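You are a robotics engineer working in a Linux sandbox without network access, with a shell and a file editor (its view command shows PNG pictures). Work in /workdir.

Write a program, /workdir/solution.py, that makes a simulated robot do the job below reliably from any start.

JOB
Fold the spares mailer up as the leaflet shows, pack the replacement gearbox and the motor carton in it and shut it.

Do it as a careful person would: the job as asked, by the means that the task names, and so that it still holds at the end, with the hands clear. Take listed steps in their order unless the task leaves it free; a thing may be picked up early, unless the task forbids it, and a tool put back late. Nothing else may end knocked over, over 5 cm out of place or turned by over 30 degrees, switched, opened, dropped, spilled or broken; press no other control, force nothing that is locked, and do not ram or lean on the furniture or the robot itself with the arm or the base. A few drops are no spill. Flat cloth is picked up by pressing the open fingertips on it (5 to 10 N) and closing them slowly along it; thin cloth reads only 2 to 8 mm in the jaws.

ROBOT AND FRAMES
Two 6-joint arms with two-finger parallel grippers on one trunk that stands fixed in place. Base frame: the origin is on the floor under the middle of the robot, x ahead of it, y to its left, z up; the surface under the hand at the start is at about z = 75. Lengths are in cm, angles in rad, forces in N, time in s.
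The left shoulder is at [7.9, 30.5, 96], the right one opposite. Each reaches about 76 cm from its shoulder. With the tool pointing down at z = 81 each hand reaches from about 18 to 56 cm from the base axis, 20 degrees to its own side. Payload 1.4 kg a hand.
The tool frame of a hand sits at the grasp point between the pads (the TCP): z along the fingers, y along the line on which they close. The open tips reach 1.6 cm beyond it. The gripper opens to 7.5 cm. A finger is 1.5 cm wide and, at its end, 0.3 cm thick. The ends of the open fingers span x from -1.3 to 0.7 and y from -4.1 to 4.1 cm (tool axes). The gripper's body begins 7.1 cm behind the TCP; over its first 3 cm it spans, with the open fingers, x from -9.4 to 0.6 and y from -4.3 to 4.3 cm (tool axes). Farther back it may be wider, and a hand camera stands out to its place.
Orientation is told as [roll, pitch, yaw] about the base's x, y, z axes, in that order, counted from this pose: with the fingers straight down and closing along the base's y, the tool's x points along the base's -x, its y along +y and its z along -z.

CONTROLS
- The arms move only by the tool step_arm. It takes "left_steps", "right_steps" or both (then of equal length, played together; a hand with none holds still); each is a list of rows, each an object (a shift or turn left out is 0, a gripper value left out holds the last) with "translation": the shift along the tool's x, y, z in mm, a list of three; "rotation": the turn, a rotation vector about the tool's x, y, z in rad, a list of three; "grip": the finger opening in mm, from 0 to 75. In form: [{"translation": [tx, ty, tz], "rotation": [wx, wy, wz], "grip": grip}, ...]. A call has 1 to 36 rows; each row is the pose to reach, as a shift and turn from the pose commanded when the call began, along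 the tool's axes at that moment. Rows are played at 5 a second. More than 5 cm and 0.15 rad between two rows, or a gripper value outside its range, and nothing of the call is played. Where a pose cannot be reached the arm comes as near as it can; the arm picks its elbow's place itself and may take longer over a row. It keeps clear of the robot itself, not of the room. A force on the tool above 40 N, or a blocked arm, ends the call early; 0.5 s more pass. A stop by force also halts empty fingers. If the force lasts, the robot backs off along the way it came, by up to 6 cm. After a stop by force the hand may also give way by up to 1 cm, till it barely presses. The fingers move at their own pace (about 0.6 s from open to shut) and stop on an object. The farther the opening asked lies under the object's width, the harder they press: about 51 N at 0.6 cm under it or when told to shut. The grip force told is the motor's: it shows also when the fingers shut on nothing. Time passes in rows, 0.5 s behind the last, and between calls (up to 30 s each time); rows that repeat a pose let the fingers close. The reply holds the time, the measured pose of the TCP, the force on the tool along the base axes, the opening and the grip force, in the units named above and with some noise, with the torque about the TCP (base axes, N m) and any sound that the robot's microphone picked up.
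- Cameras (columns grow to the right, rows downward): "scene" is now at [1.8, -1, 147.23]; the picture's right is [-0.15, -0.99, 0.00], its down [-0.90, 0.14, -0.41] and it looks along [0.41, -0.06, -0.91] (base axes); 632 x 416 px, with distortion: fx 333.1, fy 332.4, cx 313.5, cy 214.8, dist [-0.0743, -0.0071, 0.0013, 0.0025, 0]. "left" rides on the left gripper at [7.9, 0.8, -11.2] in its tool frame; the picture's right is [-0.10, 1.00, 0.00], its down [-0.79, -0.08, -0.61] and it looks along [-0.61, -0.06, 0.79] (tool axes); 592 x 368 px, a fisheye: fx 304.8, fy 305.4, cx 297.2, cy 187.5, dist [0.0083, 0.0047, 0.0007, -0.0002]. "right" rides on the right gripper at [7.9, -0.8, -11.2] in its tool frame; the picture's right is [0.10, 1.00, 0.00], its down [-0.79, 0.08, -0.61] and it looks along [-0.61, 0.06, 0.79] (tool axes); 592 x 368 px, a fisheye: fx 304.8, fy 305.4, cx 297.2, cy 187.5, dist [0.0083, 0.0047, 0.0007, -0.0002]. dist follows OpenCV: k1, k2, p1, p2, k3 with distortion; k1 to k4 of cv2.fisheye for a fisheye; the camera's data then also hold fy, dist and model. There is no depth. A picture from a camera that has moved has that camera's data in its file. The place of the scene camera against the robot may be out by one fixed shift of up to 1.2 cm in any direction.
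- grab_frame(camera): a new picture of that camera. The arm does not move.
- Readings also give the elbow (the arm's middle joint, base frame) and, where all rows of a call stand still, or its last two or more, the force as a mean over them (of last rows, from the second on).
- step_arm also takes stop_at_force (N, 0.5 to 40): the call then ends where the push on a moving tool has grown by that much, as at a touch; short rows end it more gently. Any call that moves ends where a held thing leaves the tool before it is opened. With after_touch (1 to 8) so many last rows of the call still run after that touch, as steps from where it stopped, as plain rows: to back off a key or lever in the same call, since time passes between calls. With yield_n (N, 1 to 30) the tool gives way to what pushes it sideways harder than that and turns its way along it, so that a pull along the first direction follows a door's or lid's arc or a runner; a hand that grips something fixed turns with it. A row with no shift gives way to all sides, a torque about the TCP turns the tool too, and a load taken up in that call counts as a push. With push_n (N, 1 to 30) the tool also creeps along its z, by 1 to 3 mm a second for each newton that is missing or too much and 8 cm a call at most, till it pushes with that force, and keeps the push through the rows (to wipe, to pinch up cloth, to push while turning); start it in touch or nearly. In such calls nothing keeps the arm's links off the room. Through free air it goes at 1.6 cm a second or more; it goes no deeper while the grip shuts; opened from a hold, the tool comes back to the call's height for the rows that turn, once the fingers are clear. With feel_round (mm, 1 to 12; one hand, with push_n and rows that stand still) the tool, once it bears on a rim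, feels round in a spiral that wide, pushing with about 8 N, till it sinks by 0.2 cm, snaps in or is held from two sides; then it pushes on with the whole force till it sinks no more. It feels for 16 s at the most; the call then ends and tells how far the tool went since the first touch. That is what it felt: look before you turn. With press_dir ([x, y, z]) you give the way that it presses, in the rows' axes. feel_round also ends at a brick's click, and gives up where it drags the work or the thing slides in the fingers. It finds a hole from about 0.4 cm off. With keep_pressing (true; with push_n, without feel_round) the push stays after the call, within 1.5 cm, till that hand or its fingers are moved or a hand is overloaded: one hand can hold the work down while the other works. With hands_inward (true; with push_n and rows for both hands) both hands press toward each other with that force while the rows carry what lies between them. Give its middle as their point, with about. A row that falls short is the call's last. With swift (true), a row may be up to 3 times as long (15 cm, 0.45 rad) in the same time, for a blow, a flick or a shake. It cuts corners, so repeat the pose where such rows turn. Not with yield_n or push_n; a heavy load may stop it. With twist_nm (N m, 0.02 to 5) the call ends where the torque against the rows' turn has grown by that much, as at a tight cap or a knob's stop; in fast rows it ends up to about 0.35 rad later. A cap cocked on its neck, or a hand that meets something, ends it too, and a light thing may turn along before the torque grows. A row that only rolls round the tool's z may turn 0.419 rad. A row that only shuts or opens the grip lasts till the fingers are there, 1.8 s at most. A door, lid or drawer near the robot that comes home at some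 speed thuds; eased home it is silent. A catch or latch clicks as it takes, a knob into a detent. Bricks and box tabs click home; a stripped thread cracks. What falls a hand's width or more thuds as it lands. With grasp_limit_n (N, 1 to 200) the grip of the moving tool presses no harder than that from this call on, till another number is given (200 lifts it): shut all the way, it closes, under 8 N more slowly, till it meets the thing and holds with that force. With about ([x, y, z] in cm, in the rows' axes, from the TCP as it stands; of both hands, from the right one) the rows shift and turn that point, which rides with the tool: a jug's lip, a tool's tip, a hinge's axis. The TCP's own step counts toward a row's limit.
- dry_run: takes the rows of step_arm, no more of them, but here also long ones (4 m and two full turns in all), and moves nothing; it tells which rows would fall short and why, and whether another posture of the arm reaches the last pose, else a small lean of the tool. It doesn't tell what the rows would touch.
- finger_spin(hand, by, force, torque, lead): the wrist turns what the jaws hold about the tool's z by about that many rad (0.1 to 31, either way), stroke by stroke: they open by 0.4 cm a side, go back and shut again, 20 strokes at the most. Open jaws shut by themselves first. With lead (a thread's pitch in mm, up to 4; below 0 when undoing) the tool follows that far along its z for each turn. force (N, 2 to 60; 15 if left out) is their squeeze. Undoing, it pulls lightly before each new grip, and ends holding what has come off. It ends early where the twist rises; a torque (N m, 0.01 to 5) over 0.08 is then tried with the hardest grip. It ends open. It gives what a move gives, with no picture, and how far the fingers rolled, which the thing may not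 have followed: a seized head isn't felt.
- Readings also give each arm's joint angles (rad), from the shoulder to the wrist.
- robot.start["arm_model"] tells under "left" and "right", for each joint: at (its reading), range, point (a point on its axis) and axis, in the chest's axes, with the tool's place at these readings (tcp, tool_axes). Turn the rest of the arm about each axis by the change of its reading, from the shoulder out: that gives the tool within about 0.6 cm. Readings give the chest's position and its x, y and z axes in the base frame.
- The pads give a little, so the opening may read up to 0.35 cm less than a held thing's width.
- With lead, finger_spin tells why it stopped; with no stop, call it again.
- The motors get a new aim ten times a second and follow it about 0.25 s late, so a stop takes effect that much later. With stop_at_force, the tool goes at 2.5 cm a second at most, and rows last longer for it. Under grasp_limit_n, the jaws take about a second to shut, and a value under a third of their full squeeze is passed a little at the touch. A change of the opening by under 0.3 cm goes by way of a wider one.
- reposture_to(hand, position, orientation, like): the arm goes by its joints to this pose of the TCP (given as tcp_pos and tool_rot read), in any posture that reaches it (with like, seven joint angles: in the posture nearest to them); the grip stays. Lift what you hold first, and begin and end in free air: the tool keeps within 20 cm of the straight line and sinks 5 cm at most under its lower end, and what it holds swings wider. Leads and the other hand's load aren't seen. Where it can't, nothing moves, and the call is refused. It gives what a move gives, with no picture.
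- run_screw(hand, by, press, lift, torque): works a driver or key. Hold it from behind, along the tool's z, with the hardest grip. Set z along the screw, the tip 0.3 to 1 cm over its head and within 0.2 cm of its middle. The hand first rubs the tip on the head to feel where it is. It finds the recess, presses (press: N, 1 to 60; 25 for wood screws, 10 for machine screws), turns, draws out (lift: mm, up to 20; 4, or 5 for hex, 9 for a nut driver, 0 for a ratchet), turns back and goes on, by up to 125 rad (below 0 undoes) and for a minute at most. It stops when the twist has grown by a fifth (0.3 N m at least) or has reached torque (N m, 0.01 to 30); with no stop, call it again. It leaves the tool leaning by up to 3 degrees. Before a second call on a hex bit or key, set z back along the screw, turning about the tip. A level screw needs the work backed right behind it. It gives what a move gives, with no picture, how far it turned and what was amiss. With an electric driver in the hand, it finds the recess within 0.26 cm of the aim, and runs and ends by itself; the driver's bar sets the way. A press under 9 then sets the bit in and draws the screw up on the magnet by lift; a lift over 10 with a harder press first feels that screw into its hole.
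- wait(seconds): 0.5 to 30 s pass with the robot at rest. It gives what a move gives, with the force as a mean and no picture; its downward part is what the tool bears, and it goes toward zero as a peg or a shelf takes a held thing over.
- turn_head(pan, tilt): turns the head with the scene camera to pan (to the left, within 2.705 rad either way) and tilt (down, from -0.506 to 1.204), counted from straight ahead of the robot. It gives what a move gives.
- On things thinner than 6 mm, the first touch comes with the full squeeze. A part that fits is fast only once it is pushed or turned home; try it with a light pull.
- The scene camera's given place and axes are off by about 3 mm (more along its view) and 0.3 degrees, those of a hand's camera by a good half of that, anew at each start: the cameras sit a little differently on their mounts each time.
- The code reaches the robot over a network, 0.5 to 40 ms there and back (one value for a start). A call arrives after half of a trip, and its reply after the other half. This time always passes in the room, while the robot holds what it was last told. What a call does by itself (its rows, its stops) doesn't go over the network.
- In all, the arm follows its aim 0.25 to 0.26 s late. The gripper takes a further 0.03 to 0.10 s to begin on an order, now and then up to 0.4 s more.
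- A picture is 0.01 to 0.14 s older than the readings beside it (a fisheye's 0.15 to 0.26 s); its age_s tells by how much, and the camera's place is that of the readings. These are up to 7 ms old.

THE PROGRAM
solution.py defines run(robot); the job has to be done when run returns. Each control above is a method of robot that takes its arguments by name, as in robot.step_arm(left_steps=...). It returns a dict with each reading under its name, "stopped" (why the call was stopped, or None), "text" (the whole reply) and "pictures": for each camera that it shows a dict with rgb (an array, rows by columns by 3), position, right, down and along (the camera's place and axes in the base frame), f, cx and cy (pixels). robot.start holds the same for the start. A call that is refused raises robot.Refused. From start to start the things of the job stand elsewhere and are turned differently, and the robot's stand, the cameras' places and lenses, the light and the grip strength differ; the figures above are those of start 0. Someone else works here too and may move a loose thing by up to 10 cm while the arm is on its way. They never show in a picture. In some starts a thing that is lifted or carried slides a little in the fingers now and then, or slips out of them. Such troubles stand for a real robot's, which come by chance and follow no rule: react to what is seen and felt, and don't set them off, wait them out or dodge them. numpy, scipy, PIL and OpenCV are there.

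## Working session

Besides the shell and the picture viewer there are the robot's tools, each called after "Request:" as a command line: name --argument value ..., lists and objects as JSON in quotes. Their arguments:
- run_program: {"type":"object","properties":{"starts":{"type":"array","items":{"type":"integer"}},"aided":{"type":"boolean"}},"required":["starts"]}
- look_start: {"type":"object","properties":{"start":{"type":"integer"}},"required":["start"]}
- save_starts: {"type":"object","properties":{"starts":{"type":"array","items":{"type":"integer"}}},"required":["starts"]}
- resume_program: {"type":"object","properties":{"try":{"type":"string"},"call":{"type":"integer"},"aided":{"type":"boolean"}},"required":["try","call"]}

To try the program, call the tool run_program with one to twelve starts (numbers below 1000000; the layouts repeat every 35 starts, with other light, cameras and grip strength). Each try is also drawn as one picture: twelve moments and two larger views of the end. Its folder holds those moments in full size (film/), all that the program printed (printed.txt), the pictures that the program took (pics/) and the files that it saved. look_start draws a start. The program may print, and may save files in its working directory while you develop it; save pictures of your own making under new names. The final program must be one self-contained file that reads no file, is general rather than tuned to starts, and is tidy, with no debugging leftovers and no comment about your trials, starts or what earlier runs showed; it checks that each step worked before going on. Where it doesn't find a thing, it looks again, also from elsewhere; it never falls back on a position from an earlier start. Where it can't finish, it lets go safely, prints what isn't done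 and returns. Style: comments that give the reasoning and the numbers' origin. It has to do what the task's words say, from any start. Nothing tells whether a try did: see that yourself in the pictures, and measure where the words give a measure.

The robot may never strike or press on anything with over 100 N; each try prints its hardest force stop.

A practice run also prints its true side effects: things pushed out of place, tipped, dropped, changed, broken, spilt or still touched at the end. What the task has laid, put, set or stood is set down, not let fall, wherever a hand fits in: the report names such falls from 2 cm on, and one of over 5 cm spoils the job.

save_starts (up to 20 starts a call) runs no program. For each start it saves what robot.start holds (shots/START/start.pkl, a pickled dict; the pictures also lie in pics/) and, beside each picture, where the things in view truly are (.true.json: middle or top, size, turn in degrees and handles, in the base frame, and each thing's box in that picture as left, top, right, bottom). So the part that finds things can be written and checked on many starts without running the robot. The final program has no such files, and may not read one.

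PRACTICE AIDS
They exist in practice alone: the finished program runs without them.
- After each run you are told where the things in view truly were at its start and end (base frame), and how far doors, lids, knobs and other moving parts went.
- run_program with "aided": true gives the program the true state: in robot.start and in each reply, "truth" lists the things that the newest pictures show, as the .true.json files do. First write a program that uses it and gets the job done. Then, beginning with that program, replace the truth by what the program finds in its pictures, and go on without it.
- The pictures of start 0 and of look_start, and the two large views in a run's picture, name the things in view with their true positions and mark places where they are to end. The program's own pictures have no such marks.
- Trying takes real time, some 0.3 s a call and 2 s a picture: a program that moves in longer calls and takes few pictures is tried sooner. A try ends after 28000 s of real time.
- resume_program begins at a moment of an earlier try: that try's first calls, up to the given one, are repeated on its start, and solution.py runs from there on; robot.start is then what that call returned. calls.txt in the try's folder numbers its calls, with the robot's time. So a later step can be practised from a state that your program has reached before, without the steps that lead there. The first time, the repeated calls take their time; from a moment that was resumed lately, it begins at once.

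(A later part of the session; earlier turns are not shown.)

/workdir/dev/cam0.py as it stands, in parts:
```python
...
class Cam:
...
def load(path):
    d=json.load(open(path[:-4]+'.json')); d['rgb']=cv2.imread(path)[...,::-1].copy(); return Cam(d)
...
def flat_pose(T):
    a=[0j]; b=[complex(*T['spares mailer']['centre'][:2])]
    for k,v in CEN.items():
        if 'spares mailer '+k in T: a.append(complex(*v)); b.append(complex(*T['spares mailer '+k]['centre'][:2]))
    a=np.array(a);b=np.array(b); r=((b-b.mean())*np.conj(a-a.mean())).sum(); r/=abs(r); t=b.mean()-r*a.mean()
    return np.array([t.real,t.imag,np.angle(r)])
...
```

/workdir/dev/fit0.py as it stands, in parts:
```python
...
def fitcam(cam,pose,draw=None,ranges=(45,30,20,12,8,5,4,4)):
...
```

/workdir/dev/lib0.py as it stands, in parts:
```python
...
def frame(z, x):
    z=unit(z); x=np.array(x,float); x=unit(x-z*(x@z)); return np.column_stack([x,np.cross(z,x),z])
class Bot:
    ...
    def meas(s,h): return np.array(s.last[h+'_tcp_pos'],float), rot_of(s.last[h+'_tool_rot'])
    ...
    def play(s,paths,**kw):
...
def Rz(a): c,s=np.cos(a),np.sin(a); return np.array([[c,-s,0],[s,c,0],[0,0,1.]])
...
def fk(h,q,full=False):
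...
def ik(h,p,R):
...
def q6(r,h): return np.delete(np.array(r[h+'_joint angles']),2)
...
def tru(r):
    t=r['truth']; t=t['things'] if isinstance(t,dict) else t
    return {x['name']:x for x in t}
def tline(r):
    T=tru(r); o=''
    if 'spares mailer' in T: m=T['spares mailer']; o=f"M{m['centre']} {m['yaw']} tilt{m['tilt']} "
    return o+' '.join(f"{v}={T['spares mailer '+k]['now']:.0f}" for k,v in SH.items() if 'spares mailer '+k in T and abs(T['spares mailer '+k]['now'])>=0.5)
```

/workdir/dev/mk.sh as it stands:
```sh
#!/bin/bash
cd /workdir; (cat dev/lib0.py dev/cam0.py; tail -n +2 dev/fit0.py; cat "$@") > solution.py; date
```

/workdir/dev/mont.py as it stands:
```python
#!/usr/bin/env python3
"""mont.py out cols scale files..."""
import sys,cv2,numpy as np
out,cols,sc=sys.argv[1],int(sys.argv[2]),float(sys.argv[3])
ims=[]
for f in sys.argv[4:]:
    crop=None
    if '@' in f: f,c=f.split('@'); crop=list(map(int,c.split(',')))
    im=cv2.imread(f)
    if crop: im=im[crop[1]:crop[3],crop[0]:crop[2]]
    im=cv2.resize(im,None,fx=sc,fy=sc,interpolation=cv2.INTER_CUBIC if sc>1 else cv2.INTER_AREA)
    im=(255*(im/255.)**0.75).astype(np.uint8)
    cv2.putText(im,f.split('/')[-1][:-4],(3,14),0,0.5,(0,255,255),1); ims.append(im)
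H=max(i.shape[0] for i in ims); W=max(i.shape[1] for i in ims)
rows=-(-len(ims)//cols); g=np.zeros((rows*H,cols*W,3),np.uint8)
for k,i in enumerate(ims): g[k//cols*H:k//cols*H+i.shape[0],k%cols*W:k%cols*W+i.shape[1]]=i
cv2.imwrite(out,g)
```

```bash
cd /workdir && cat > tmp/f3.py <<'E'
exec(open('dev/fit0.py').read()); np.set_printoptions(precision=2,suppress=True,linewidth=200,floatmode='fixed',sign=' ')
import sys,os
def skew(v): return np.array([[0,-v[2],v[1]],[v[2],0,-v[0]],[-v[1],v[0],0]])
def grav(p,R,P,A):
    pts=[(1.47,(P[1]+P[2])/2,2),(0.98,(P[2]+P[3])/2,3),(0.47,(P[3]+P[4])/2,4),(0.4,P[4],5),(0.7,p+R@[-4.4,0,-9],6)]
    return np.array([sum(m*np.cross(c-P[j],[0,0,-.0981])@A[j] for m,c,k in pts if j<k) for j in range(6)])
for D in sys.argv[1:]:
  if not os.path.exists('tmp/'+D[5:]+'.pkl'):
    rec=pickle.load(open(D+'/rec.pkl','rb'))
    for e in rec: c=Cam(e['pic']); e['p0']=c.p.copy(); e['x']=fitcam(c,e['fp'])[0]; del e['pic']
    pickle.dump(rec,open('tmp/'+D[5:]+'.pkl','wb'))
  rec=pickle.load(open('tmp/'+D[5:]+'.pkl','rb'))
  for h in ('left','right'):
    B={k:[] for k in ('j','tt','tr','bt','br','g')};Y=[]
    for e in rec:
        if e['h']!=h or e['tag'][0]!='p': continue
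        x=e['x']; q=q6(e['r'],h); p,R,P,A=fk(h,q,True); tip=p+R@[0,0,1.6]
        J=np.vstack([np.cross(A,tip-P).T,A.T*15]); Z=np.zeros((3,3))
        Y.append(np.r_[x[:3]+np.cross(x[3:],tip-e['p0']),x[3:]*15])
        B['j'].append(J/57.3);B['tt'].append(np.vstack([R,Z]));B['tr'].append(np.vstack([Z,R*15])/57.3);B['bt'].append(np.vstack([np.eye(3),Z]));B['br'].append(np.vstack([-skew(tip-P[0]),15*np.eye(3)])[:,:2]/57.3);B['g'].append((J*grav(p,R,P,A))[:,1:5]/57.3)
        if D.endswith('24') and h=='right': print('   ',e['tag'],'fk-read',p-e['r'][h+'_tcp_pos'],'tip',Y[-1][:3],'rot',np.degrees(x[3:]),'tool',np.degrees(R.T@x[3:]),grav(p,R,P,A)[1:5])
    Y=np.concatenate(Y)
    for ks in (['j'],['j','tr'],['j','tr','tt'],['j','bt'],['j','g'],['j','tr','g'],['j','tr','tt','g'],['j','tr','tt','bt','br','g']):
        X=np.hstack([np.vstack(B[k]) for k in ks]); w=np.linalg.solve(X.T@X+1e-3*np.eye(X.shape[1]),X.T@Y); r=(Y-X@w).reshape(-1,6)
        print(D[-2:],h,'+'.join(ks).ljust(16),'rms',np.sqrt((r[:,:3]**2).sum(1).mean()).round(3),np.degrees(np.sqrt((r[:,3:]**2).sum(1).mean())/15).round(2),w if len(w)<17 else '')
E
python3 tmp/f3.py $(ls -d runs/*|tail -2)
```

```text
24 left j                rms 0.204 0.21 [-0.50  0.93 -0.74  0.81  0.09  1.93]
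24 left j+tr             rms 0.191 0.19 [-0.43  0.82 -0.59  0.82 -0.05  0.15 -0.16  0.05 -1.88]
24 left j+tr+tt          rms 0.155 0.2 [-0.50  0.23 -0.46  1.19 -0.06  0.99 -0.10  0.10 -1.00 -0.02  0.13  0.31]
24 left j+bt             rms 0.126 0.21 [-0.33 -0.35  0.11  1.24  0.07  2.10  0.51 -0.06 -0.37]
24 left j+g              rms 0.129 0.28 [-0.48  1.89 -2.27  0.73  0.26  1.96 -0.12  0.32  0.05 -1.29]
24 left j+tr+g           rms 0.122 0.26 [-0.42  1.80 -2.25  0.82  0.19  0.69 -0.11 -0.01 -1.33 -0.11  0.33 -0.12 -1.34]
24 left j+tr+tt+g        rms 0.115 0.22 [-0.47  0.90 -1.58  1.04  0.20  1.00  0.04 -0.07 -1.00 -0.04  0.05  0.27 -0.06  0.20  0.44 -0.39]
24 left j+tr+tt+bt+br+g  rms 0.09 0.18 
    p0 fk-read [-0.03  0.01  0.00] tip [ 0.29 -0.77 -1.00] rot [-1.37  4.48 -0.45] tool [-2.82  3.76  0.04] [ 8.82  5.09  0.47 -0.07]
    p1 fk-read [-0.04  0.01 -0.01] tip [ 0.15 -0.84 -1.14] rot [-2.19  4.33 -0.54] tool [-4.50  1.60  1.01] [ 6.22  4.91  0.42  0.03]
    p2 fk-read [ 0.01 -0.04 -0.03] tip [ 0.16 -0.14 -1.19] rot [-1.49  4.67  0.24] tool [-4.12  1.76  2.02] [ 6.35  4.94  0.74  0.18]
    p3 fk-read [-0.03 -0.01 -0.06] tip [ 0.11 -0.42 -0.96] rot [-1.17  4.58 -0.43] tool [-3.60  2.41  1.94] [ 7.41  5.15  0.54  0.13]
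    p4 fk-read [ 0.05 -0.02  0.00] tip [ 0.58 -0.42 -1.38] rot [-1.28  4.39 -0.12] tool [-0.94  3.96  2.09] [ 4.91  5.03  0.94  0.15]
    p5 fk-read [-0.01 -0.03  0.00] tip [ 0.31  0.38 -0.10] rot [ 0.41  4.48 -0.44] tool [-2.50  1.57  3.42] [ 6.98  4.56  0.17  0.36]
    p6 fk-read [-0.02  0.03  0.01] tip [ 0.20 -0.38 -0.86] rot [-0.39  4.64 -0.46] tool [-0.89  4.45  1.14] [ 8.06  5.17  0.58  0.04]
    p7 fk-read [ 0.00  0.00  0.03] tip [ 0.35 -0.79 -0.50] rot [-1.15  3.80 -1.01] tool [-1.71  3.58  0.98] [10.26  4.94  0.09 -0.01]
    p8 fk-read [ 0.03 -0.02  0.01] tip [ 0.14 -0.22 -0.67] rot [-0.54  4.64 -0.33] tool [-0.72  4.41  1.38] [ 9.09  5.19  0.42  0.10]
24 right j                rms 0.516 0.42 [-1.07  4.20 -4.50  4.82 -0.88 -0.31]
24 right j+tr             rms 0.507 0.38 [-1.00  4.07 -4.30  4.42 -0.36  1.57 -0.71  0.04 -1.78]
24 right j+tr+tt          rms 0.412 0.5 [-1.25  2.40 -3.63  5.20 -0.05 -0.19 -1.15  0.06 -0.20 -0.23  0.15  0.83]
24 right j+bt             rms 0.22 0.4 [-0.97  0.28  1.09  3.25 -1.03 -0.26  2.04  0.69  0.08]
24 right j+g              rms 0.29 0.68 [-1.12  6.64 -3.23  4.65 -0.54 -0.42 -0.29 -0.28  0.24 -4.63]
24 right j+tr+g           rms 0.265 0.67 [-1.38  6.66 -3.82  4.05 -0.63  1.93 -0.27  0.59 -2.51 -0.32 -0.07 -0.03 -4.85]
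24 right j+tr+tt+g        rms 0.241 0.56 [-1.55  4.66 -3.21  4.83 -0.55 -0.36 -0.59  0.33 -0.38 -0.10  0.22  0.73 -0.22 -0.21  1.18 -2.06]
24 right j+tr+tt+bt+br+g  rms 0.084 0.29 
25 left j                rms 0.282 0.3 [ 0.24  0.98 -0.59  0.97  1.02 -0.27]
25 left j+tr             rms 0.257 0.25 [ 0.01  1.20 -0.87  1.03  0.94  2.19 -0.08  0.09  2.73]
25 left j+tr+tt          rms 0.163 0.25 [-0.13  0.19 -0.66  1.70  0.98 -0.31  0.06  0.17  0.32 -0.04 -0.11  0.55]
25 left j+bt             rms 0.185 0.25 [-0.39 -0.47  0.87  1.16  0.88 -0.87  0.52 -0.61 -0.21]
25 left j+g              rms 0.174 0.46 [ 0.27  2.12 -2.89  1.05  1.38 -0.23 -0.14  0.50 -0.82 -2.64]
25 left j+tr+g           rms 0.124 0.43 [ 0.02  2.53 -2.74  1.12  1.28  2.52 -0.10  0.06  3.07 -0.15  0.38 -0.49 -2.54]
25 left j+tr+tt+g        rms 0.102 0.29 [-0.10  0.92 -1.50  1.54  1.34 -0.31  0.22 -0.08  0.33 -0.08 -0.22  0.50 -0.06  0.12  0.68 -0.73]
25 left j+tr+tt+bt+br+g  rms 0.072 0.2 
25 right j                rms 0.112 0.34 [ 0.55 -0.52  0.38 -0.13  1.07 -1.22]
25 right j+tr             rms 0.109 0.33 [ 0.42 -0.56  0.48 -0.28  0.88 -0.81  0.10  0.22 -0.52]
25 right j+tr+tt          rms 0.103 0.32 [ 0.40 -0.76  0.49 -0.17  0.86 -0.66  0.07  0.29 -0.66  0.03 -0.01  0.11]
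25 right j+bt             rms 0.094 0.33 [ 0.12 -0.59  1.25 -0.82  0.96 -1.62  0.09  0.34  0.31]
25 right j+g              rms 0.093 0.35 [ 0.57 -0.72 -0.07 -0.28  1.18 -1.20  0.03  0.09  0.33 -0.68]
25 right j+tr+g           rms 0.093 0.33 [ 0.48 -0.70 -0.11 -0.42  1.09 -0.63 -0.01  0.18 -0.63  0.02  0.12  0.27 -0.72]
25 right j+tr+tt+g        rms 0.079 0.3 [ 0.43 -1.38  0.32 -0.15  1.03 -0.65 -0.06  0.16 -0.65  0.05  0.01  0.26  0.06 -0.00  0.79  0.16]
25 right j+tr+tt+bt+br+g  rms 0.069 0.22 
```

```bash
cd /workdir
cat >> dev/fit0.py <<'E'
def skew(v): return np.array([[0,-v[2],v[1]],[v[2],0,-v[0]],[-v[1],v[0],0]])
def grav(p,R,P,A):
    pts=[(1.47,(P[1]+P[2])/2,2),(0.98,(P[2]+P[3])/2,3),(0.47,(P[3]+P[4])/2,4),(0.4,P[4],5),(0.7,p+R@[-4.4,0,-9],6)]
    return np.array([sum(m*np.cross(c-P[j],[0,0,-.0981])@A[j] for m,c,k in pts if j<k) for j in range(6)])
def basis(h,q):
    p,R,P,A=fk(h,q,True); tip=p+R@[0,0,1.6]; J=np.vstack([np.cross(A,tip-P).T,A.T])/57.3; Z=np.zeros((3,3))
    g=grav(p,R,P,A)-[0,7,5,.5,0,0]
    return np.hstack([J*1.5,np.vstack([R,Z])*.15,np.vstack([Z,R])/57.3*.3,np.vstack([np.eye(3),Z])*1.0,np.vstack([-skew(tip-P[0]),np.eye(3)])[:,:2]/57.3*1.0,(J*g)[:,1:5]*[.1,.1,.5,.5]])
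def calib(rec,h):
    X=[];Y=[];w=np.array([10,10,10,300,300,300.])
    for e in rec:
        if e['h']!=h or e['tag'][0]!='p': continue
        x=e['x']; q=q6(e['r'],h); p,R=fk(h,q); X.append(basis(h,q)*w[:,None]); Y.append(w*np.r_[x[:3]+np.cross(x[3:],p+R@[0,0,1.6]-e['p0']),x[3:]])
    X=np.vstack(X);Y=np.concatenate(Y); return np.linalg.solve(X.T@X+np.eye(X.shape[1]),X.T@Y)
class Lab:
    def __init__(s,robot,cal,fp=None):
        np.set_printoptions(precision=2,suppress=True,linewidth=200)
        s.b=Bot(robot); s.r=robot; s.cal=cal; s.out=open('log.txt','w'); s.t0=time.time()
        s.place(flat_pose(tru(robot.start)) if fp is None else fp)
    def place(s,fp): s.fp=fp; s.c=np.array([*fp[:2],75.]); s.M=Rz(fp[2])
    def pose(s,h,tip,z,x,g=0):
        R=s.M@frame(z,x); t=s.c+s.M@np.array(tip,float); e=basis(h,ik(h,t-R@[0,0,1.6],R)[0])@s.cal[h]
        R=Rot.from_rotvec(-e[3:]).as_matrix()@R; p=t-e[:3]-R@[0,0,1.6]
        if ik(h,p,R)[1]<0: s.say('UNREACH',h,tip,ik(h,p,R))
        return (p,R,g)
    def go(s,L=None,R=None,**kw): return s.b.go(left=L and s.pose('left',*L),right=R and s.pose('right',*R),**kw)
    def path(s,h,P,**kw): return s.b.play({h:[s.pose(h,*p) for p in P]},**kw)
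    def tip(s,h):
        p,R=s.b.meas(h); return s.M.T@(p+R@[0,0,1.6]+(basis(h,q6(s.b.last,h))@s.cal[h])[:3]-s.c)
    def say(s,*a): print(*a,file=s.out,flush=True)
    def log(s,n,h='right'):
        r=s.b.last; x=[l for l in r['text'].split('\n') if not l.startswith(('t:','left_','right_','left j','right j','chest','head'))]
        s.say(n,f"t={r['t']} tip={s.tip(h)} F={np.round(s.M.T@r[h+'_force'])} w={r[h+'_width']}|",tline(r),x or '')
    def see(s,h,fit=False):
        r=s.r.grab_frame(camera=h)
        if fit:
            c=Cam(r['pictures'][h]); p,R=s.b.meas(h); m=c.R.T@(p+R@[0,0,1.6]-c.p); x,ok,e,_=fitcam(c,s.fp); s.say('   seen tip',s.M.T@(c.p+c.R@m-s.c),ok.sum(),round(e,2))
E
cat > tmp/c.py <<'E'
exec(open('dev/fit0.py').read())
rec=pickle.load(open('tmp/007_start24.pkl','rb'))
open('dev/cal24.py','w').write('CAL='+repr({h:calib(rec,h).round(3).tolist() for h in ('left','right')})+'\n')
E
python3 tmp/c.py; cat dev/cal24.py; cat > dev/e5.py <<'E'
def run(robot):
    l=Lab(robot,CAL)
    zl=[0.5,0,-1]; zr=[0,0,-1]; X=[0,-1,0]
    l.go(L=([-5,0,3],zl,X),R=([23,-2.5,3],zr,X))
    l.go(L=([-5,0,-3.5],zl,X),R=([22.2,-2.5,-0.3],zr,X),step=1)
    l.log('down'); l.log('downL','left'); l.see('right',1); l.see('left',1)
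    for x in (21.2,20.6,20.0):
        l.go(R=([x,-2.5,-.3],zr,X),step=0.5); l.log('butt'); l.see('right',1)
    def arc(a0,a1,r0,r1,n,hx=8.83):
        l.path('right',[([hx+r*np.cos(a),-2.5,r*np.sin(a)],zr,X) for a,r in zip(np.radians(np.linspace(a0,a1,n+1))[1:],np.linspace(r0,r1,n+1)[1:])])
    arc(0,3,11.2,11.2,2); l.log('3'); l.see('right',1)
    arc(3,6,11.2,11.4,2); l.log('6'); l.see('right',1)
    arc(6,15,11.4,11.6,3); l.log('15'); l.see('right')
    arc(15,35,11.6,11.6,4); l.log('35'); l.see('right')
E
dev/mk.sh dev/cal24.py dev/e5.py; cat > dev/last.sh <<'E'
#!/bin/bash
cd /workdir; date; D=$(ls -d runs/*|tail -1); echo $D; cat $D/log.txt;  dev/mont.py tmp/m.png ${1:-3} ${2:-0.8} $(ls $D/pics/*.png | grep -v /000_|tail -${3:-9})
E
chmod +x dev/last.sh
```

```text
CAL={'left': [-0.188, -0.063, 0.02, 0.911, -0.117, 1.42, -0.161, 0.511, 0.296, -0.303, -0.365, -0.363, 0.449, -0.024, -0.327, 0.249, -0.297, 0.092, 0.25, 0.487, -0.157], 'right': [-0.472, 0.205, 0.552, 2.373, -0.749, 0.1, -1.506, -0.214, 1.953, -0.7, -0.261, 0.053, 1.854, 0.343, 0.062, -0.44, -0.392, -0.127, 0.484, 0.587, -0.478]}
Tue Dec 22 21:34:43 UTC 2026
```

Request:
run_program --starts '[24]' --aided true

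```text
start 24: the program ran to its end; ended at 14 s after 18 calls; force stops 0; side effects: spares box is still touched; picture: runs/008_start24/film.png
truly, at the start (base frame, cm): spares mailer middle [37.6, -1.3, 75.1], turned -107.0 degrees; replacement gearbox middle [55.8, 15.9, 76.0], turned 77.0 degrees; spares mailer inside top [38.0, -1.4, 75.3], turned -107.0 degrees; motor carton middle [53.0, -25.1, 76.0], turned 6.0 degrees; spares mailer right inner wall middle [32.2, -18.7, 75.1], turned to -0.0 degrees (shut 90.0, open 0.0); spares mailer left inner wall middle [43.0, 16.2, 75.1], turned to -0.0 degrees (shut 90.0, open 0.0); clipboard middle [45.5, 71.0, 75.9], turned -84.0 degrees; spares mailer left front ear middle [33.6, 11.0, 75.1], turned to -0.0 degrees (shut 90.0, open 0.0); spares mailer right wall top middle [33.2, -15.7, 75.1], turned to -0.0 degrees (shut 90.0, open 0.0); spares mailer left wall top middle [42.1, 13.1, 75.1], turned to -0.0 degrees (shut 90.0, open 0.0); packing box middle [-7.0, 63.0, 79.0], turned 3.0 degrees; spares mailer left outer wall middle [41.1, 10.0, 75.1], turned to -0.0 degrees (shut 90.0, open 0.0); spares mailer right outer wall middle [34.1, -12.6, 75.1], turned to -0.0 degrees (shut 90.0, open 0.0); packing box lid middle [-7.5, 72.0, 89.0], turned to 105.0 degrees (shut 0.0, open 120.0); spares mailer right back ear middle [41.6, -13.5, 75.1], turned to 0.0 degrees (shut 90.0, open 0.0)
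truly, at the end (base frame, cm): spares mailer middle [37.6, -1.3, 75.1], turned -107.0 degrees; replacement gearbox middle [55.8, 15.9, 76.0], turned 77.0 degrees; spares mailer inside top [38.0, -1.4, 75.3], turned -107.0 degrees; motor carton middle [53.0, -25.1, 76.0], turned 6.0 degrees; spares mailer left outer wall middle [41.1, 10.0, 75.1], turned to 0.0 degrees (shut 90.0, open 0.0); spares mailer right inner wall middle [32.2, -18.8, 75.3], turned to 1.1 degrees (shut 90.0, open 0.0); spares mailer left front ear middle [33.6, 10.9, 75.2], turned to 0.0 degrees (shut 90.0, open 0.0); spares mailer left back ear middle [47.8, 6.5, 75.1], turned to 0.0 degrees (shut 90.0, open 0.0); spares mailer right wall top middle [33.2, -15.7, 75.2], turned to 0.9 degrees (shut 90.0, open 0.0); spares mailer left wall top middle [42.1, 13.1, 75.2], turned to -0.0 degrees (shut 90.0, open 0.0); spares mailer front wall middle [30.4, 0.9, 75.2], turned to 0.0 degrees (shut 90.0, open 0.0); spares mailer back wall middle [44.9, -3.5, 75.1], turned to 0.0 degrees (shut 90.0, open 0.0); spares mailer right outer wall middle [34.1, -12.6, 75.1], turned to -0.0 degrees (shut 90.0, open 0.0); spares mailer left inner wall middle [43.0, 16.2, 75.2], turned to -0.0 degrees (shut 90.0, open 0.0); spares mailer right front ear middle [27.4, -9.1, 75.2], turned to -0.0 degrees (shut 90.0, open 0.0); spares mailer right back ear middle [41.6, -13.5, 75.2], turned to 0.0 degrees (shut 90.0, open 0.0)
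truly, parts that move: spares mailer right inner wall turns from 90 (shut) to 0 (open) degrees: -0 at the start, -0 to 1.3 on the way, 1.1 at the end; spares mailer left inner wall turns from 90 (shut) to 0 (open) degrees: -0 at the start, -0 to -0 on the way, -0 at the end; spares mailer left front ear turns from 90 (shut) to 0 (open) degrees: -0 at the start, -0 to -0 on the way, 0 at the end; spares mailer right wall top turns from 90 (shut) to 0 (open) degrees: -0 at the start, -0 to 1.5 on the way, 0.9 at the end; spares mailer left wall top turns from 90 (shut) to 0 (open) degrees: -0 at the start, -0 to -0 on the way, -0 at the end; spares mailer left outer wall turns from 90 (shut) to 0 (open) degrees: -0 at the start, -0 to -0 on the way, 0 at the end; spares mailer right outer wall turns from 90 (shut) to 0 (open) degrees: -0 at the start, -0 to 3.1 on the way, -0 at the end; packing box lid turns from 0 (shut) to 120 (open) degrees: 105 at the start, 105 to 105 on the way, 105 at the end
```

```bash
/workdir/dev/last.sh
```

```text
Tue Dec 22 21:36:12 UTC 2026
runs/008_start24
down t=5.8 tip=[22.28 -2.43 -0.23] F=[1. 0. 2.] w=0.0| M[37.6, -1.3, 75.1] -107.0 tilt0  
downL t=5.8 tip=[-4.95  0.11  0.03] F=[-5. -6. 14.] w=0.0| M[37.6, -1.3, 75.1] -107.0 tilt0  
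   seen tip [22.29 -2.2  -0.22] 129 0.17
   seen tip [-5.12  0.06  0.12] 156 0.21
butt t=7.0 tip=[21.21 -2.35 -0.32] F=[ 1. -2.  2.] w=0.0| M[37.6, -1.3, 75.1] -107.0 tilt0  
   seen tip [21.13 -2.08 -0.34] 123 0.14
butt t=8.0 tip=[21.13 -2.36 -0.31] F=[ 0.  0. -0.] w=0.0| M[37.6, -1.3, 75.1] -107.0 tilt0  
   seen tip [21.14 -2.09 -0.33] 121 0.18
butt t=9.0 tip=[21.08 -2.36 -0.33] F=[ 5. -1.  2.] w=0.0| M[37.6, -1.3, 75.1] -107.0 tilt0  
   seen tip [21.18 -2.08 -0.36] 118 0.14
3 t=10.0 tip=[21.12 -2.41  0.13] F=[ 1.  1. -2.] w=0.0| M[37.6, -1.3, 75.1] -107.0 tilt0 ro=1 
   seen tip [21.03 -2.16 -0.18] 119 0.18
6 t=11.0 tip=[21.11 -2.41  0.74] F=[ 3. -0. -3.] w=0.0| M[37.6, -1.3, 75.1] -107.0 tilt0 ro=3 rt=2 ri=1 
   seen tip [20.87 -2.19  0.24] 115 0.21
15 t=12.2 tip=[20.58 -2.4   2.57] F=[ 0.  1. -2.] w=0.0| M[37.6, -1.3, 75.1] -107.0 tilt0 rt=1 ri=1 
35 t=13.6 tip=[18.83 -2.45  6.27] F=[ 1.  1. -4.] w=0.0| M[37.6, -1.3, 75.1] -107.0 tilt0 rt=1 ri=1 
```

```bash
cd /workdir && cat > dev/e5.py <<'E'
def run(robot):
    l=Lab(robot,CAL)
    zl=[0.5,0,-1]; zr=[0,0,-1]; X=[0,-1,0]
    l.go(L=([-5,-2.5,3],zl,X),R=([23,-2.5,3],zr,X))
    l.go(L=([-5,-2.5,-3.5],zl,X),R=([22.2,-2.5,-0.6],zr,X),step=1)
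    l.go(R=([19,-2.5,-.5],zr,X),step=0.7); l.log('butt')
    def arc(a0,a1,r0,r1,n,hx=8.83):
        l.path('right',[([hx+r*np.cos(a),-2.5,r*np.sin(a)],zr,X) for a,r in zip(np.radians(np.linspace(a0,a1,n+1))[1:],np.linspace(r0,r1,n+1)[1:])])
    A=[0,8,16,30,45,60]
    for a,b in zip(A,A[1:]):
        arc(a,b,10.2,10.2,3); l.log(b); l.see('right')
    l.go(R=([22,-2.5,10],zr,X),step=1); l.log('off'); l.see('right')
    l.b.last=robot.wait(seconds=2); l.log('wait')
E
dev/mk.sh dev/cal24.py dev/e5.py
```

```text
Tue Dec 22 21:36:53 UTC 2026
```

Request:
run_program --starts '[24]' --aided true

```text
start 24: the program ran to its end; ended at 18 s after 16 calls; force stops 0; side effects: spares box is still touched; picture: runs/009_start24/film.png
truly, at the start (base frame, cm): spares mailer middle [37.6, -1.3, 75.1], turned -107.0 degrees; replacement gearbox middle [55.8, 15.9, 76.0], turned 77.0 degrees; spares mailer inside top [38.0, -1.4, 75.3], turned -107.0 degrees; motor carton middle [53.0, -25.1, 76.0], turned 6.0 degrees; spares mailer right inner wall middle [32.2, -18.7, 75.1], turned to -0.0 degrees (shut 90.0, open 0.0); spares mailer left inner wall middle [43.0, 16.2, 75.1], turned to -0.0 degrees (shut 90.0, open 0.0); clipboard middle [45.5, 71.0, 75.9], turned -84.0 degrees; spares mailer left front ear middle [33.6, 11.0, 75.1], turned to -0.0 degrees (shut 90.0, open 0.0); spares mailer right wall top middle [33.2, -15.7, 75.1], turned to -0.0 degrees (shut 90.0, open 0.0); spares mailer left wall top middle [42.1, 13.1, 75.1], turned to -0.0 degrees (shut 90.0, open 0.0); packing box middle [-7.0, 63.0, 79.0], turned 3.0 degrees; spares mailer left outer wall middle [41.1, 10.0, 75.1], turned to -0.0 degrees (shut 90.0, open 0.0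); spares mailer right outer wall middle [34.1, -12.6, 75.1], turned to -0.0 degrees (shut 90.0, open 0.0); packing box lid middle [-7.5, 72.0, 89.0], turned to 105.0 degrees (shut 0.0, open 120.0); spares mailer right back ear middle [41.6, -13.5, 75.1], turned to 0.0 degrees (shut 90.0, open 0.0)
truly, at the end (base frame, cm): spares mailer middle [37.6, -1.4, 75.1], turned -107.0 degrees; replacement gearbox middle [55.8, 15.9, 76.0], turned 77.0 degrees; spares mailer inside top [38.0, -1.5, 75.3], turned -107.0 degrees; motor carton middle [53.0, -25.1, 76.0], turned 6.0 degrees; spares mailer left outer wall middle [41.1, 9.9, 75.1], turned to 0.0 degrees (shut 90.0, open 0.0); spares mailer left front ear middle [33.6, 10.9, 75.2], turned to 0.0 degrees (shut 90.0, open 0.0); spares mailer front wall middle [30.4, 0.9, 75.2], turned to 0.0 degrees (shut 90.0, open 0.0); spares mailer left wall top middle [42.1, 13.0, 75.2], turned to -0.0 degrees (shut 90.0, open 0.0); spares mailer right inner wall middle [32.3, -18.6, 76.9], turned to -0.9 degrees (shut 90.0, open 0.0); spares mailer left back ear middle [47.8, 6.5, 75.2], turned to 0.0 degrees (shut 90.0, open 0.0); spares mailer back wall middle [44.9, -3.6, 75.2], turned to 0.0 degrees (shut 90.0, open 0.0); spares mailer left inner wall middle [43.0, 16.1, 75.2], turned to -0.0 degrees (shut 90.0, open 0.0); spares mailer right wall top middle [33.2, -15.7, 75.9], turned to 14.6 degrees (shut 90.0, open 0.0); spares mailer right outer wall middle [34.2, -12.6, 75.4], turned to 5.7 degrees (shut 90.0, open 0.0); spares mailer right front ear middle [27.4, -9.2, 75.2], turned to 0.0 degrees (shut 90.0, open 0.0); spares mailer left lid wing middle [54.9, 3.6, 75.1], turned to 0.0 degrees (shut 90.0, open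 0.0)
truly, parts that move: spares mailer right inner wall turns from 90 (shut) to 0 (open) degrees: -0 at the start, -0.9 to 14.5 on the way, -0.9 at the end; spares mailer left inner wall turns from 90 (shut) to 0 (open) degrees: -0 at the start, -0 to -0 on the way, -0 at the end; spares mailer left front ear turns from 90 (shut) to 0 (open) degrees: -0 at the start, -0 to -0 on the way, 0 at the end; spares mailer right wall top turns from 90 (shut) to 0 (open) degrees: -0 at the start, -0 to 40.4 on the way, 14.6 at the end; spares mailer left wall top turns from 90 (shut) to 0 (open) degrees: -0 at the start, -0 to -0 on the way, -0 at the end; spares mailer left outer wall turns from 90 (shut) to 0 (open) degrees: -0 at the start, -0 to -0 on the way, 0 at the end; spares mailer right outer wall turns from 90 (shut) to 0 (open) degrees: -0 at the start, -0 to 27.2 on the way, 5.7 at the end; packing box lid turns from 0 (shut) to 120 (open) degrees: 105 at the start, 105 to 105 on the way, 105 at the end
```

```bash
/workdir/dev/last.sh
```

```text
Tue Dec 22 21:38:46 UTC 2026
runs/009_start24
butt t=7.0 tip=[21.25 -2.57 -0.35] F=[ 5. -0.  6.] w=0.0| M[37.6, -1.3, 75.1] -107.0 tilt0  
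8 t=8.2 tip=[21.03 -2.68  0.91] F=[ 2.  3. -3.] w=0.0| M[37.6, -1.3, 75.1] -107.0 tilt0 ro=3 rt=3 ri=3 
16 t=9.3 tip=[20.72 -2.66  2.36] F=[ 4.  3. -4.] w=0.0| M[37.6, -1.3, 75.1] -107.0 tilt0 ro=6 rt=7 ri=6 
30 t=10.5 tip=[19.7  -2.67  4.63] F=[ 8. -2.  1.] w=0.0| M[37.6, -1.3, 75.1] -107.0 tilt0 ro=12 rt=13 ri=12 
45 t=11.6 tip=[17.66 -2.73  6.74] F=[ 5. -4. -0.] w=0.0| M[37.6, -1.3, 75.1] -107.0 tilt0 ro=15 rt=33 ri=14 
60 t=12.9 tip=[15.24 -2.58  8.61] F=[-1.  2.  1.] w=0.0| M[37.6, -1.4, 75.1] -107.0 tilt0 ro=27 rt=40 ri=14 
off t=15.3 tip=[21.89 -2.49  9.87] F=[-2.  2. -0.] w=0.0| M[37.6, -1.4, 75.1] -107.0 tilt0 ro=6 rt=15 ri=-1 
wait t=17.8 tip=[21.96 -2.45  9.86] F=[-2.  1. -0.] w=0.0| M[37.6, -1.4, 75.1] -107.0 tilt0 ro=6 rt=15 ri=-1 
```

View /workdir/tmp/m.png

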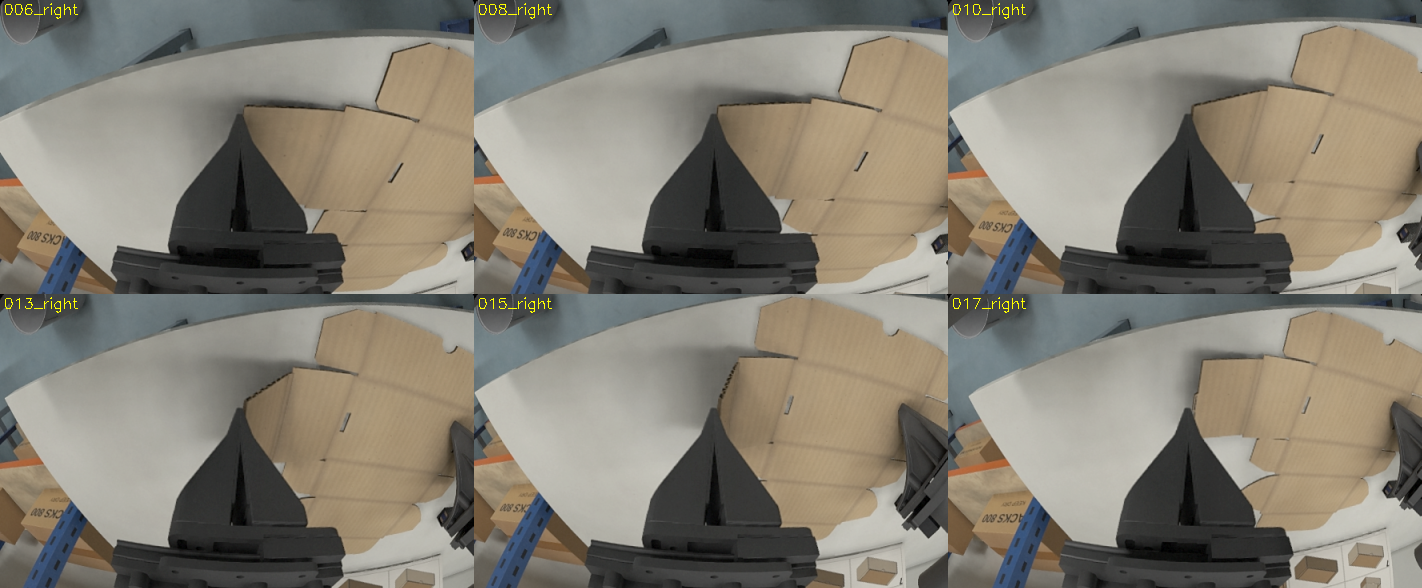

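```bash
cd /workdir && cat > dev/e6.py <<'E'
def run(robot):
    l=Lab(robot,CAL)
    zl=[0.7,0,-1]; X=[0,-1,0]; zr=[-0.4,0,-1]; Xr=[1,0,0]
    robot.grab_frame(camera='scene')
    l.go(L=([-2,8,5],zl,X),R=([3,-12,3],zr,Xr))
    l.go(L=([0,8,-3.5],zl,X),R=([3,-11.8,-0.6],zr,Xr),step=1); l.log('L','left')
    l.go(R=([3,-8.5,-.5],zr,Xr),step=0.7); l.log('butt')
    def P(a,r,dz=0,off=0): a=np.radians(a); return ([3,-4.65-r*np.cos(a)-off*np.sin(a),r*np.sin(a)-off*np.cos(a)+dz],zr,Xr)
    def arc(a0,a1,r,n): l.path('right',[P(a,r) for a in np.linspace(a0,a1,n+1)[1:]])
    A=[0,20,40,60]
    for a,b in zip(A,A[1:]):
        arc(a,b,3.9,4); l.log(b)
    l.see('right')
    l.go(R=P(50,7.5),step=1); l.log('off')
    def Q(a): return P(a,5.85,-1.5,0.4) if a<90 else P(a,4.35,0,0.4)
    l.go(R=([3,-12,2],zr,Xr),step=1.5); cur=25
    for a in (75,90,105,120,135,150,170):
        l.path('right',[Q(x) for x in list(np.arange(cur,a,12))+[a]]); l.log(f'to {a}')
        cur=a-55; l.path('right',[Q(x) for x in list(np.arange(a,cur,-12))+[cur]]); l.log(f'   back')
        if a in (90,135): l.see('right'); l.b.last=robot.wait(seconds=8); l.log('wait')
    l.see('left'); l.see('scene')
E
dev/mk.sh dev/cal24.py dev/e6.py
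```

```text
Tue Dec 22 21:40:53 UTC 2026
```

Request:
run_program --starts '[24]' --aided true

```text
start 24: the program ran to its end; ended at 58 s after 30 calls; force stops 0; side effects: spares box back is still touched; picture: runs/010_start24/film.png
truly, at the start (base frame, cm): spares mailer middle [37.6, -1.3, 75.1], turned -107.0 degrees; replacement gearbox middle [55.8, 15.9, 76.0], turned 77.0 degrees; spares mailer inside top [38.0, -1.4, 75.3], turned -107.0 degrees; motor carton middle [53.0, -25.1, 76.0], turned 6.0 degrees; spares mailer right inner wall middle [32.2, -18.7, 75.1], turned to -0.0 degrees (shut 90.0, open 0.0); spares mailer left inner wall middle [43.0, 16.2, 75.1], turned to -0.0 degrees (shut 90.0, open 0.0); clipboard middle [45.5, 71.0, 75.9], turned -84.0 degrees; spares mailer left front ear middle [33.6, 11.0, 75.1], turned to -0.0 degrees (shut 90.0, open 0.0); spares mailer right wall top middle [33.2, -15.7, 75.1], turned to -0.0 degrees (shut 90.0, open 0.0); spares mailer left wall top middle [42.1, 13.1, 75.1], turned to -0.0 degrees (shut 90.0, open 0.0); packing box middle [-7.0, 63.0, 79.0], turned 3.0 degrees; spares mailer left outer wall middle [41.1, 10.0, 75.1], turned to -0.0 degrees (shut 90.0, open 0.0); spares mailer right outer wall middle [34.1, -12.6, 75.1], turned to -0.0 degrees (shut 90.0, open 0.0); packing box lid middle [-7.5, 72.0, 89.0], turned to 105.0 degrees (shut 0.0, open 120.0); spares mailer right back ear middle [41.6, -13.5, 75.1], turned to 0.0 degrees (shut 90.0, open 0.0)
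truly, at the end (base frame, cm): spares mailer middle [38.4, -3.2, 75.2], turned -103.0 degrees; replacement gearbox middle [55.8, 15.9, 76.0], turned 77.0 degrees; spares mailer inside top [38.8, -3.3, 75.3], turned -103.0 degrees; motor carton middle [53.0, -25.1, 76.0], turned 6.0 degrees; spares mailer back wall middle [45.8, -5.0, 75.1], turned to -0.0 degrees (shut 90.0, open 0.0); spares mailer front wall middle [31.0, -1.5, 75.2], turned to 0.8 degrees (shut 90.0, open 0.0); spares mailer lid middle [53.0, -6.7, 75.2], turned to 0.1 degrees (shut 90.0, open 0.0); spares mailer left back ear middle [48.0, 5.3, 75.2], turned to 0.1 degrees (shut 90.0, open 0.0); spares mailer right front ear middle [28.7, -11.7, 75.2], turned to 0.0 degrees (shut 90.0, open 0.0); spares mailer left lid wing middle [55.2, 2.9, 75.2], turned to 0.1 degrees (shut 90.0, open 0.0); spares mailer right outer wall middle [35.6, -14.7, 75.2], turned to 0.0 degrees (shut 90.0, open 0.0); spares mailer left outer wall middle [41.1, 8.3, 75.2], turned to 0.0 degrees (shut 90.0, open 0.0); spares mailer right back ear middle [43.2, -15.2, 75.2], turned to 0.1 degrees (shut 90.0, open 0.0); spares mailer right lid wing middle [50.7, -16.2, 75.2], turned to 0.1 degrees (shut 90.0, open 0.0); spares mailer left front ear middle [33.5, 8.7, 75.2], turned to 0.0 degrees (shut 90.0, open 0.0); spares mailer tuck flap middle [59.9, -8.3, 75.2], turned to -0.0 degrees (shut 90.0, open 0.0)
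truly, parts that move: spares mailer right inner wall turns from 90 (shut) to 0 (open) degrees: -0 at the start, -0 to -0 on the way, -0 at the end; spares mailer left inner wall turns from 90 (shut) to 0 (open) degrees: -0 at the start, -0 to -0 on the way, -0 at the end; spares mailer left front ear turns from 90 (shut) to 0 (open) degrees: -0 at the start, -0 to -0 on the way, 0 at the end; spares mailer right wall top turns from 90 (shut) to 0 (open) degrees: -0 at the start, -0 to -0 on the way, -0 at the end; spares mailer left wall top turns from 90 (shut) to 0 (open) degrees: -0 at the start, -0 to -0 on the way, -0 at the end; spares mailer left outer wall turns from 90 (shut) to 0 (open) degrees: -0 at the start, -0 to -0 on the way, 0 at the end; spares mailer right outer wall turns from 90 (shut) to 0 (open) degrees: -0 at the start, -0 to -0 on the way, 0 at the end; packing box lid turns from 0 (shut) to 120 (open) degrees: 105 at the start, 105 to 105 on the way, 105 at the end
```

```bash
/workdir/dev/last.sh
```

```text
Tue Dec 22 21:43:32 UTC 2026
runs/010_start24
L t=6.5 tip=[-0.08  8.73  0.15] F=[-4. -2.  9.] w=0.0| M[37.9, -2.3, 75.2] -107.0 tilt0  
butt t=8.1 tip=[  3.39 -10.    -0.05] F=[ 3. -3.  4.] w=0.0| M[37.9, -2.3, 75.2] -107.0 tilt0  
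20 t=9.4 tip=[ 3.72 -9.67  0.55] F=[ 2. -3. -2.] w=0.0| M[38.1, -2.6, 75.3] -106.0 tilt2 B=2 
40 t=10.8 tip=[ 4.17 -9.25  1.49] F=[ 1. -3. -2.] w=0.0| M[38.2, -2.9, 75.6] -105.0 tilt5 F=2 B=5 
60 t=12.1 tip=[ 4.67 -8.75  2.21] F=[ 3. -4. -2.] w=0.0| M[38.4, -3.2, 75.7] -103.0 tilt7 F=3 B=7 
off t=13.5 tip=[ 2.84 -9.34  5.43] F=[-1.  1. -2.] w=0.0| M[38.4, -3.2, 75.2] -103.0 tilt0 F=1 
to 75 t=16.5 tip=[ 3.05 -6.48  3.71] F=[ 1. -2. -1.] w=0.0| M[38.4, -3.2, 75.2] -103.0 tilt0 F=1 
   back t=18.3 tip=[  2.75 -10.1    0.2 ] F=[1. 0. 3.] w=0.0| M[38.4, -3.2, 75.2] -103.0 tilt0 F=1 
to 90 t=20.2 tip=[ 2.99 -4.99  4.28] F=[ 2. -2.  0.] w=0.0| M[38.4, -3.2, 75.2] -103.0 tilt0 F=1 
   back t=21.9 tip=[ 2.88 -9.51  1.56] F=[-2.  1. -0.] w=0.0| M[38.4, -3.2, 75.2] -103.0 tilt0 F=1 
wait t=30.5 tip=[ 2.92 -9.52  1.51] F=[-1.  1.  1.] w=0.0| M[38.4, -3.2, 75.2] -103.0 tilt0 F=1 
to 105 t=32.4 tip=[ 3.08 -3.95  4.29] F=[ 1. -1. -0.] w=0.0| M[38.4, -3.2, 75.2] -103.0 tilt0 F=1 
   back t=34.2 tip=[ 2.99 -8.59  2.55] F=[-0.  1.  2.] w=0.0| M[38.4, -3.2, 75.2] -103.0 tilt0 F=1 
to 120 t=36.1 tip=[ 2.91 -2.66  3.83] F=[ 1. -2.  1.] w=0.0| M[38.4, -3.2, 75.2] -103.0 tilt0 F=1 
   back t=37.9 tip=[ 3.14 -7.4   3.18] F=[-2.  2. -1.] w=0.0| M[38.4, -3.2, 75.2] -103.0 tilt0 F=1 
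to 135 t=39.9 tip=[ 3.06 -1.89  3.14] F=[ 2. -3.  2.] w=0.0| M[38.4, -3.2, 75.2] -103.0 tilt0 F=1 
   back t=41.6 tip=[ 3.22 -6.05  3.73] F=[-2.  2. -0.] w=0.0| M[38.4, -3.2, 75.2] -103.0 tilt0 F=1 
wait t=50.2 tip=[ 3.23 -6.07  3.73] F=[-1.  1. -0.] w=0.0| M[38.4, -3.2, 75.2] -103.0 tilt0 F=1 
to 150 t=52.1 tip=[ 3.18 -1.2   2.36] F=[ 4. -2.  2.] w=0.0| M[38.4, -3.2, 75.2] -103.0 tilt0 F=1 
   back t=53.8 tip=[ 3.14 -4.66  3.91] F=[-1.  0. -0.] w=0.0| M[38.4, -3.2, 75.2] -103.0 tilt0 F=1 
to 170 t=56.0 tip=[ 3.15 -0.51  1.04] F=[ 0. -1.  1.] w=0.0| M[38.4, -3.2, 75.2] -103.0 tilt0 F=1 
   back t=57.7 tip=[ 2.99 -3.09  3.72] F=[-1.  1. -2.] w=0.0| M[38.4, -3.2, 75.2] -103.0 tilt0 F=1 
```

View /workdir/tmp/m.png

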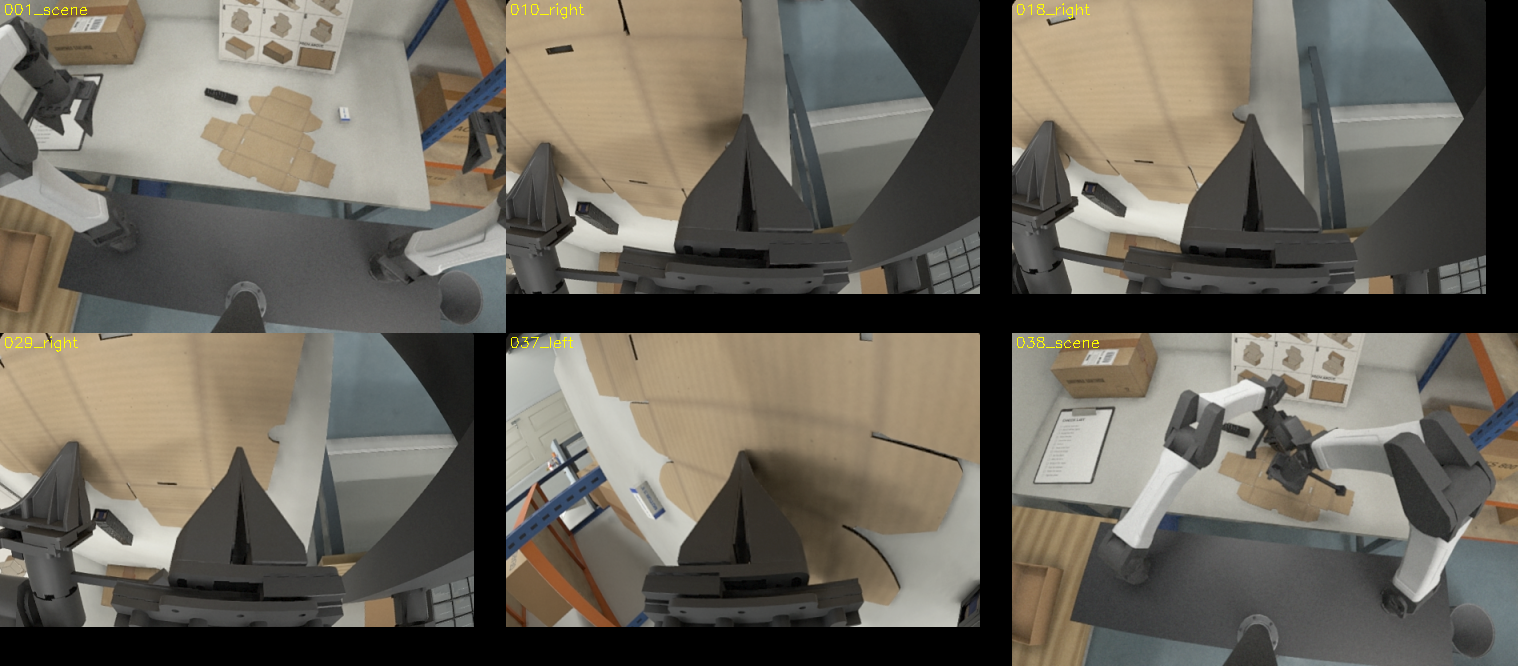

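```bash
cd /workdir && cat > dev/e6.py <<'E'
def run(robot):
    l=Lab(robot,CAL)
    zl=[0.8,0,-1]; zr=[0,0,-1]; X=[0,-1,0]
    l.go(L=([-7,-2,3],zl,X),R=([23,-2,3],zr,X))
    l.go(L=([-7,-2,-3.5],zl,X),R=([22.2,-2,-0.6],zr,X),step=1)
    l.go(R=([19,-2,-.5],zr,X),step=0.7); l.log('butt')
    def P(a,r,off=0,z=zr,y=-2): a=np.radians(a); return ([8.83+r*np.cos(a)+off*np.sin(a),y,r*np.sin(a)-off*np.cos(a)],z,X)
    l.path('right',[P(a,10.2) for a in (3,6,10,15,20,26,32,40,48,56,64,72,80)]); l.log('up'); l.see('right')
    l.go(R=([23,-2,8],zr,X),step=2); l.log('off')
    zt=[-1.3,0,-1]
    l.go(R=([22,0,1],zt,X),step=2); l.go(R=P(12,5,0.3,zt,0),step=2); l.log('in'); cur=15
    for a in (60,90,110,130,150,170):
        l.path('right',[P(x,4.8,0.3,zt,0) for x in list(np.arange(cur,a,12))+[a]]); l.log(f'to {a}')
        if a==110: l.b.last=robot.wait(seconds=5); l.log('wait')
        cur=a-55; l.path('right',[P(x,4.8,0.3,zt,0) for x in list(np.arange(a,cur,-12))+[cur]]); l.log(f'   back')
        if a in (90,130): l.see('right'); l.b.last=robot.wait(seconds=8); l.log('wait')
    l.see('left'); l.see('scene')
E
dev/mk.sh dev/cal24.py dev/e6.py
```

```text
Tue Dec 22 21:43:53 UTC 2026
```

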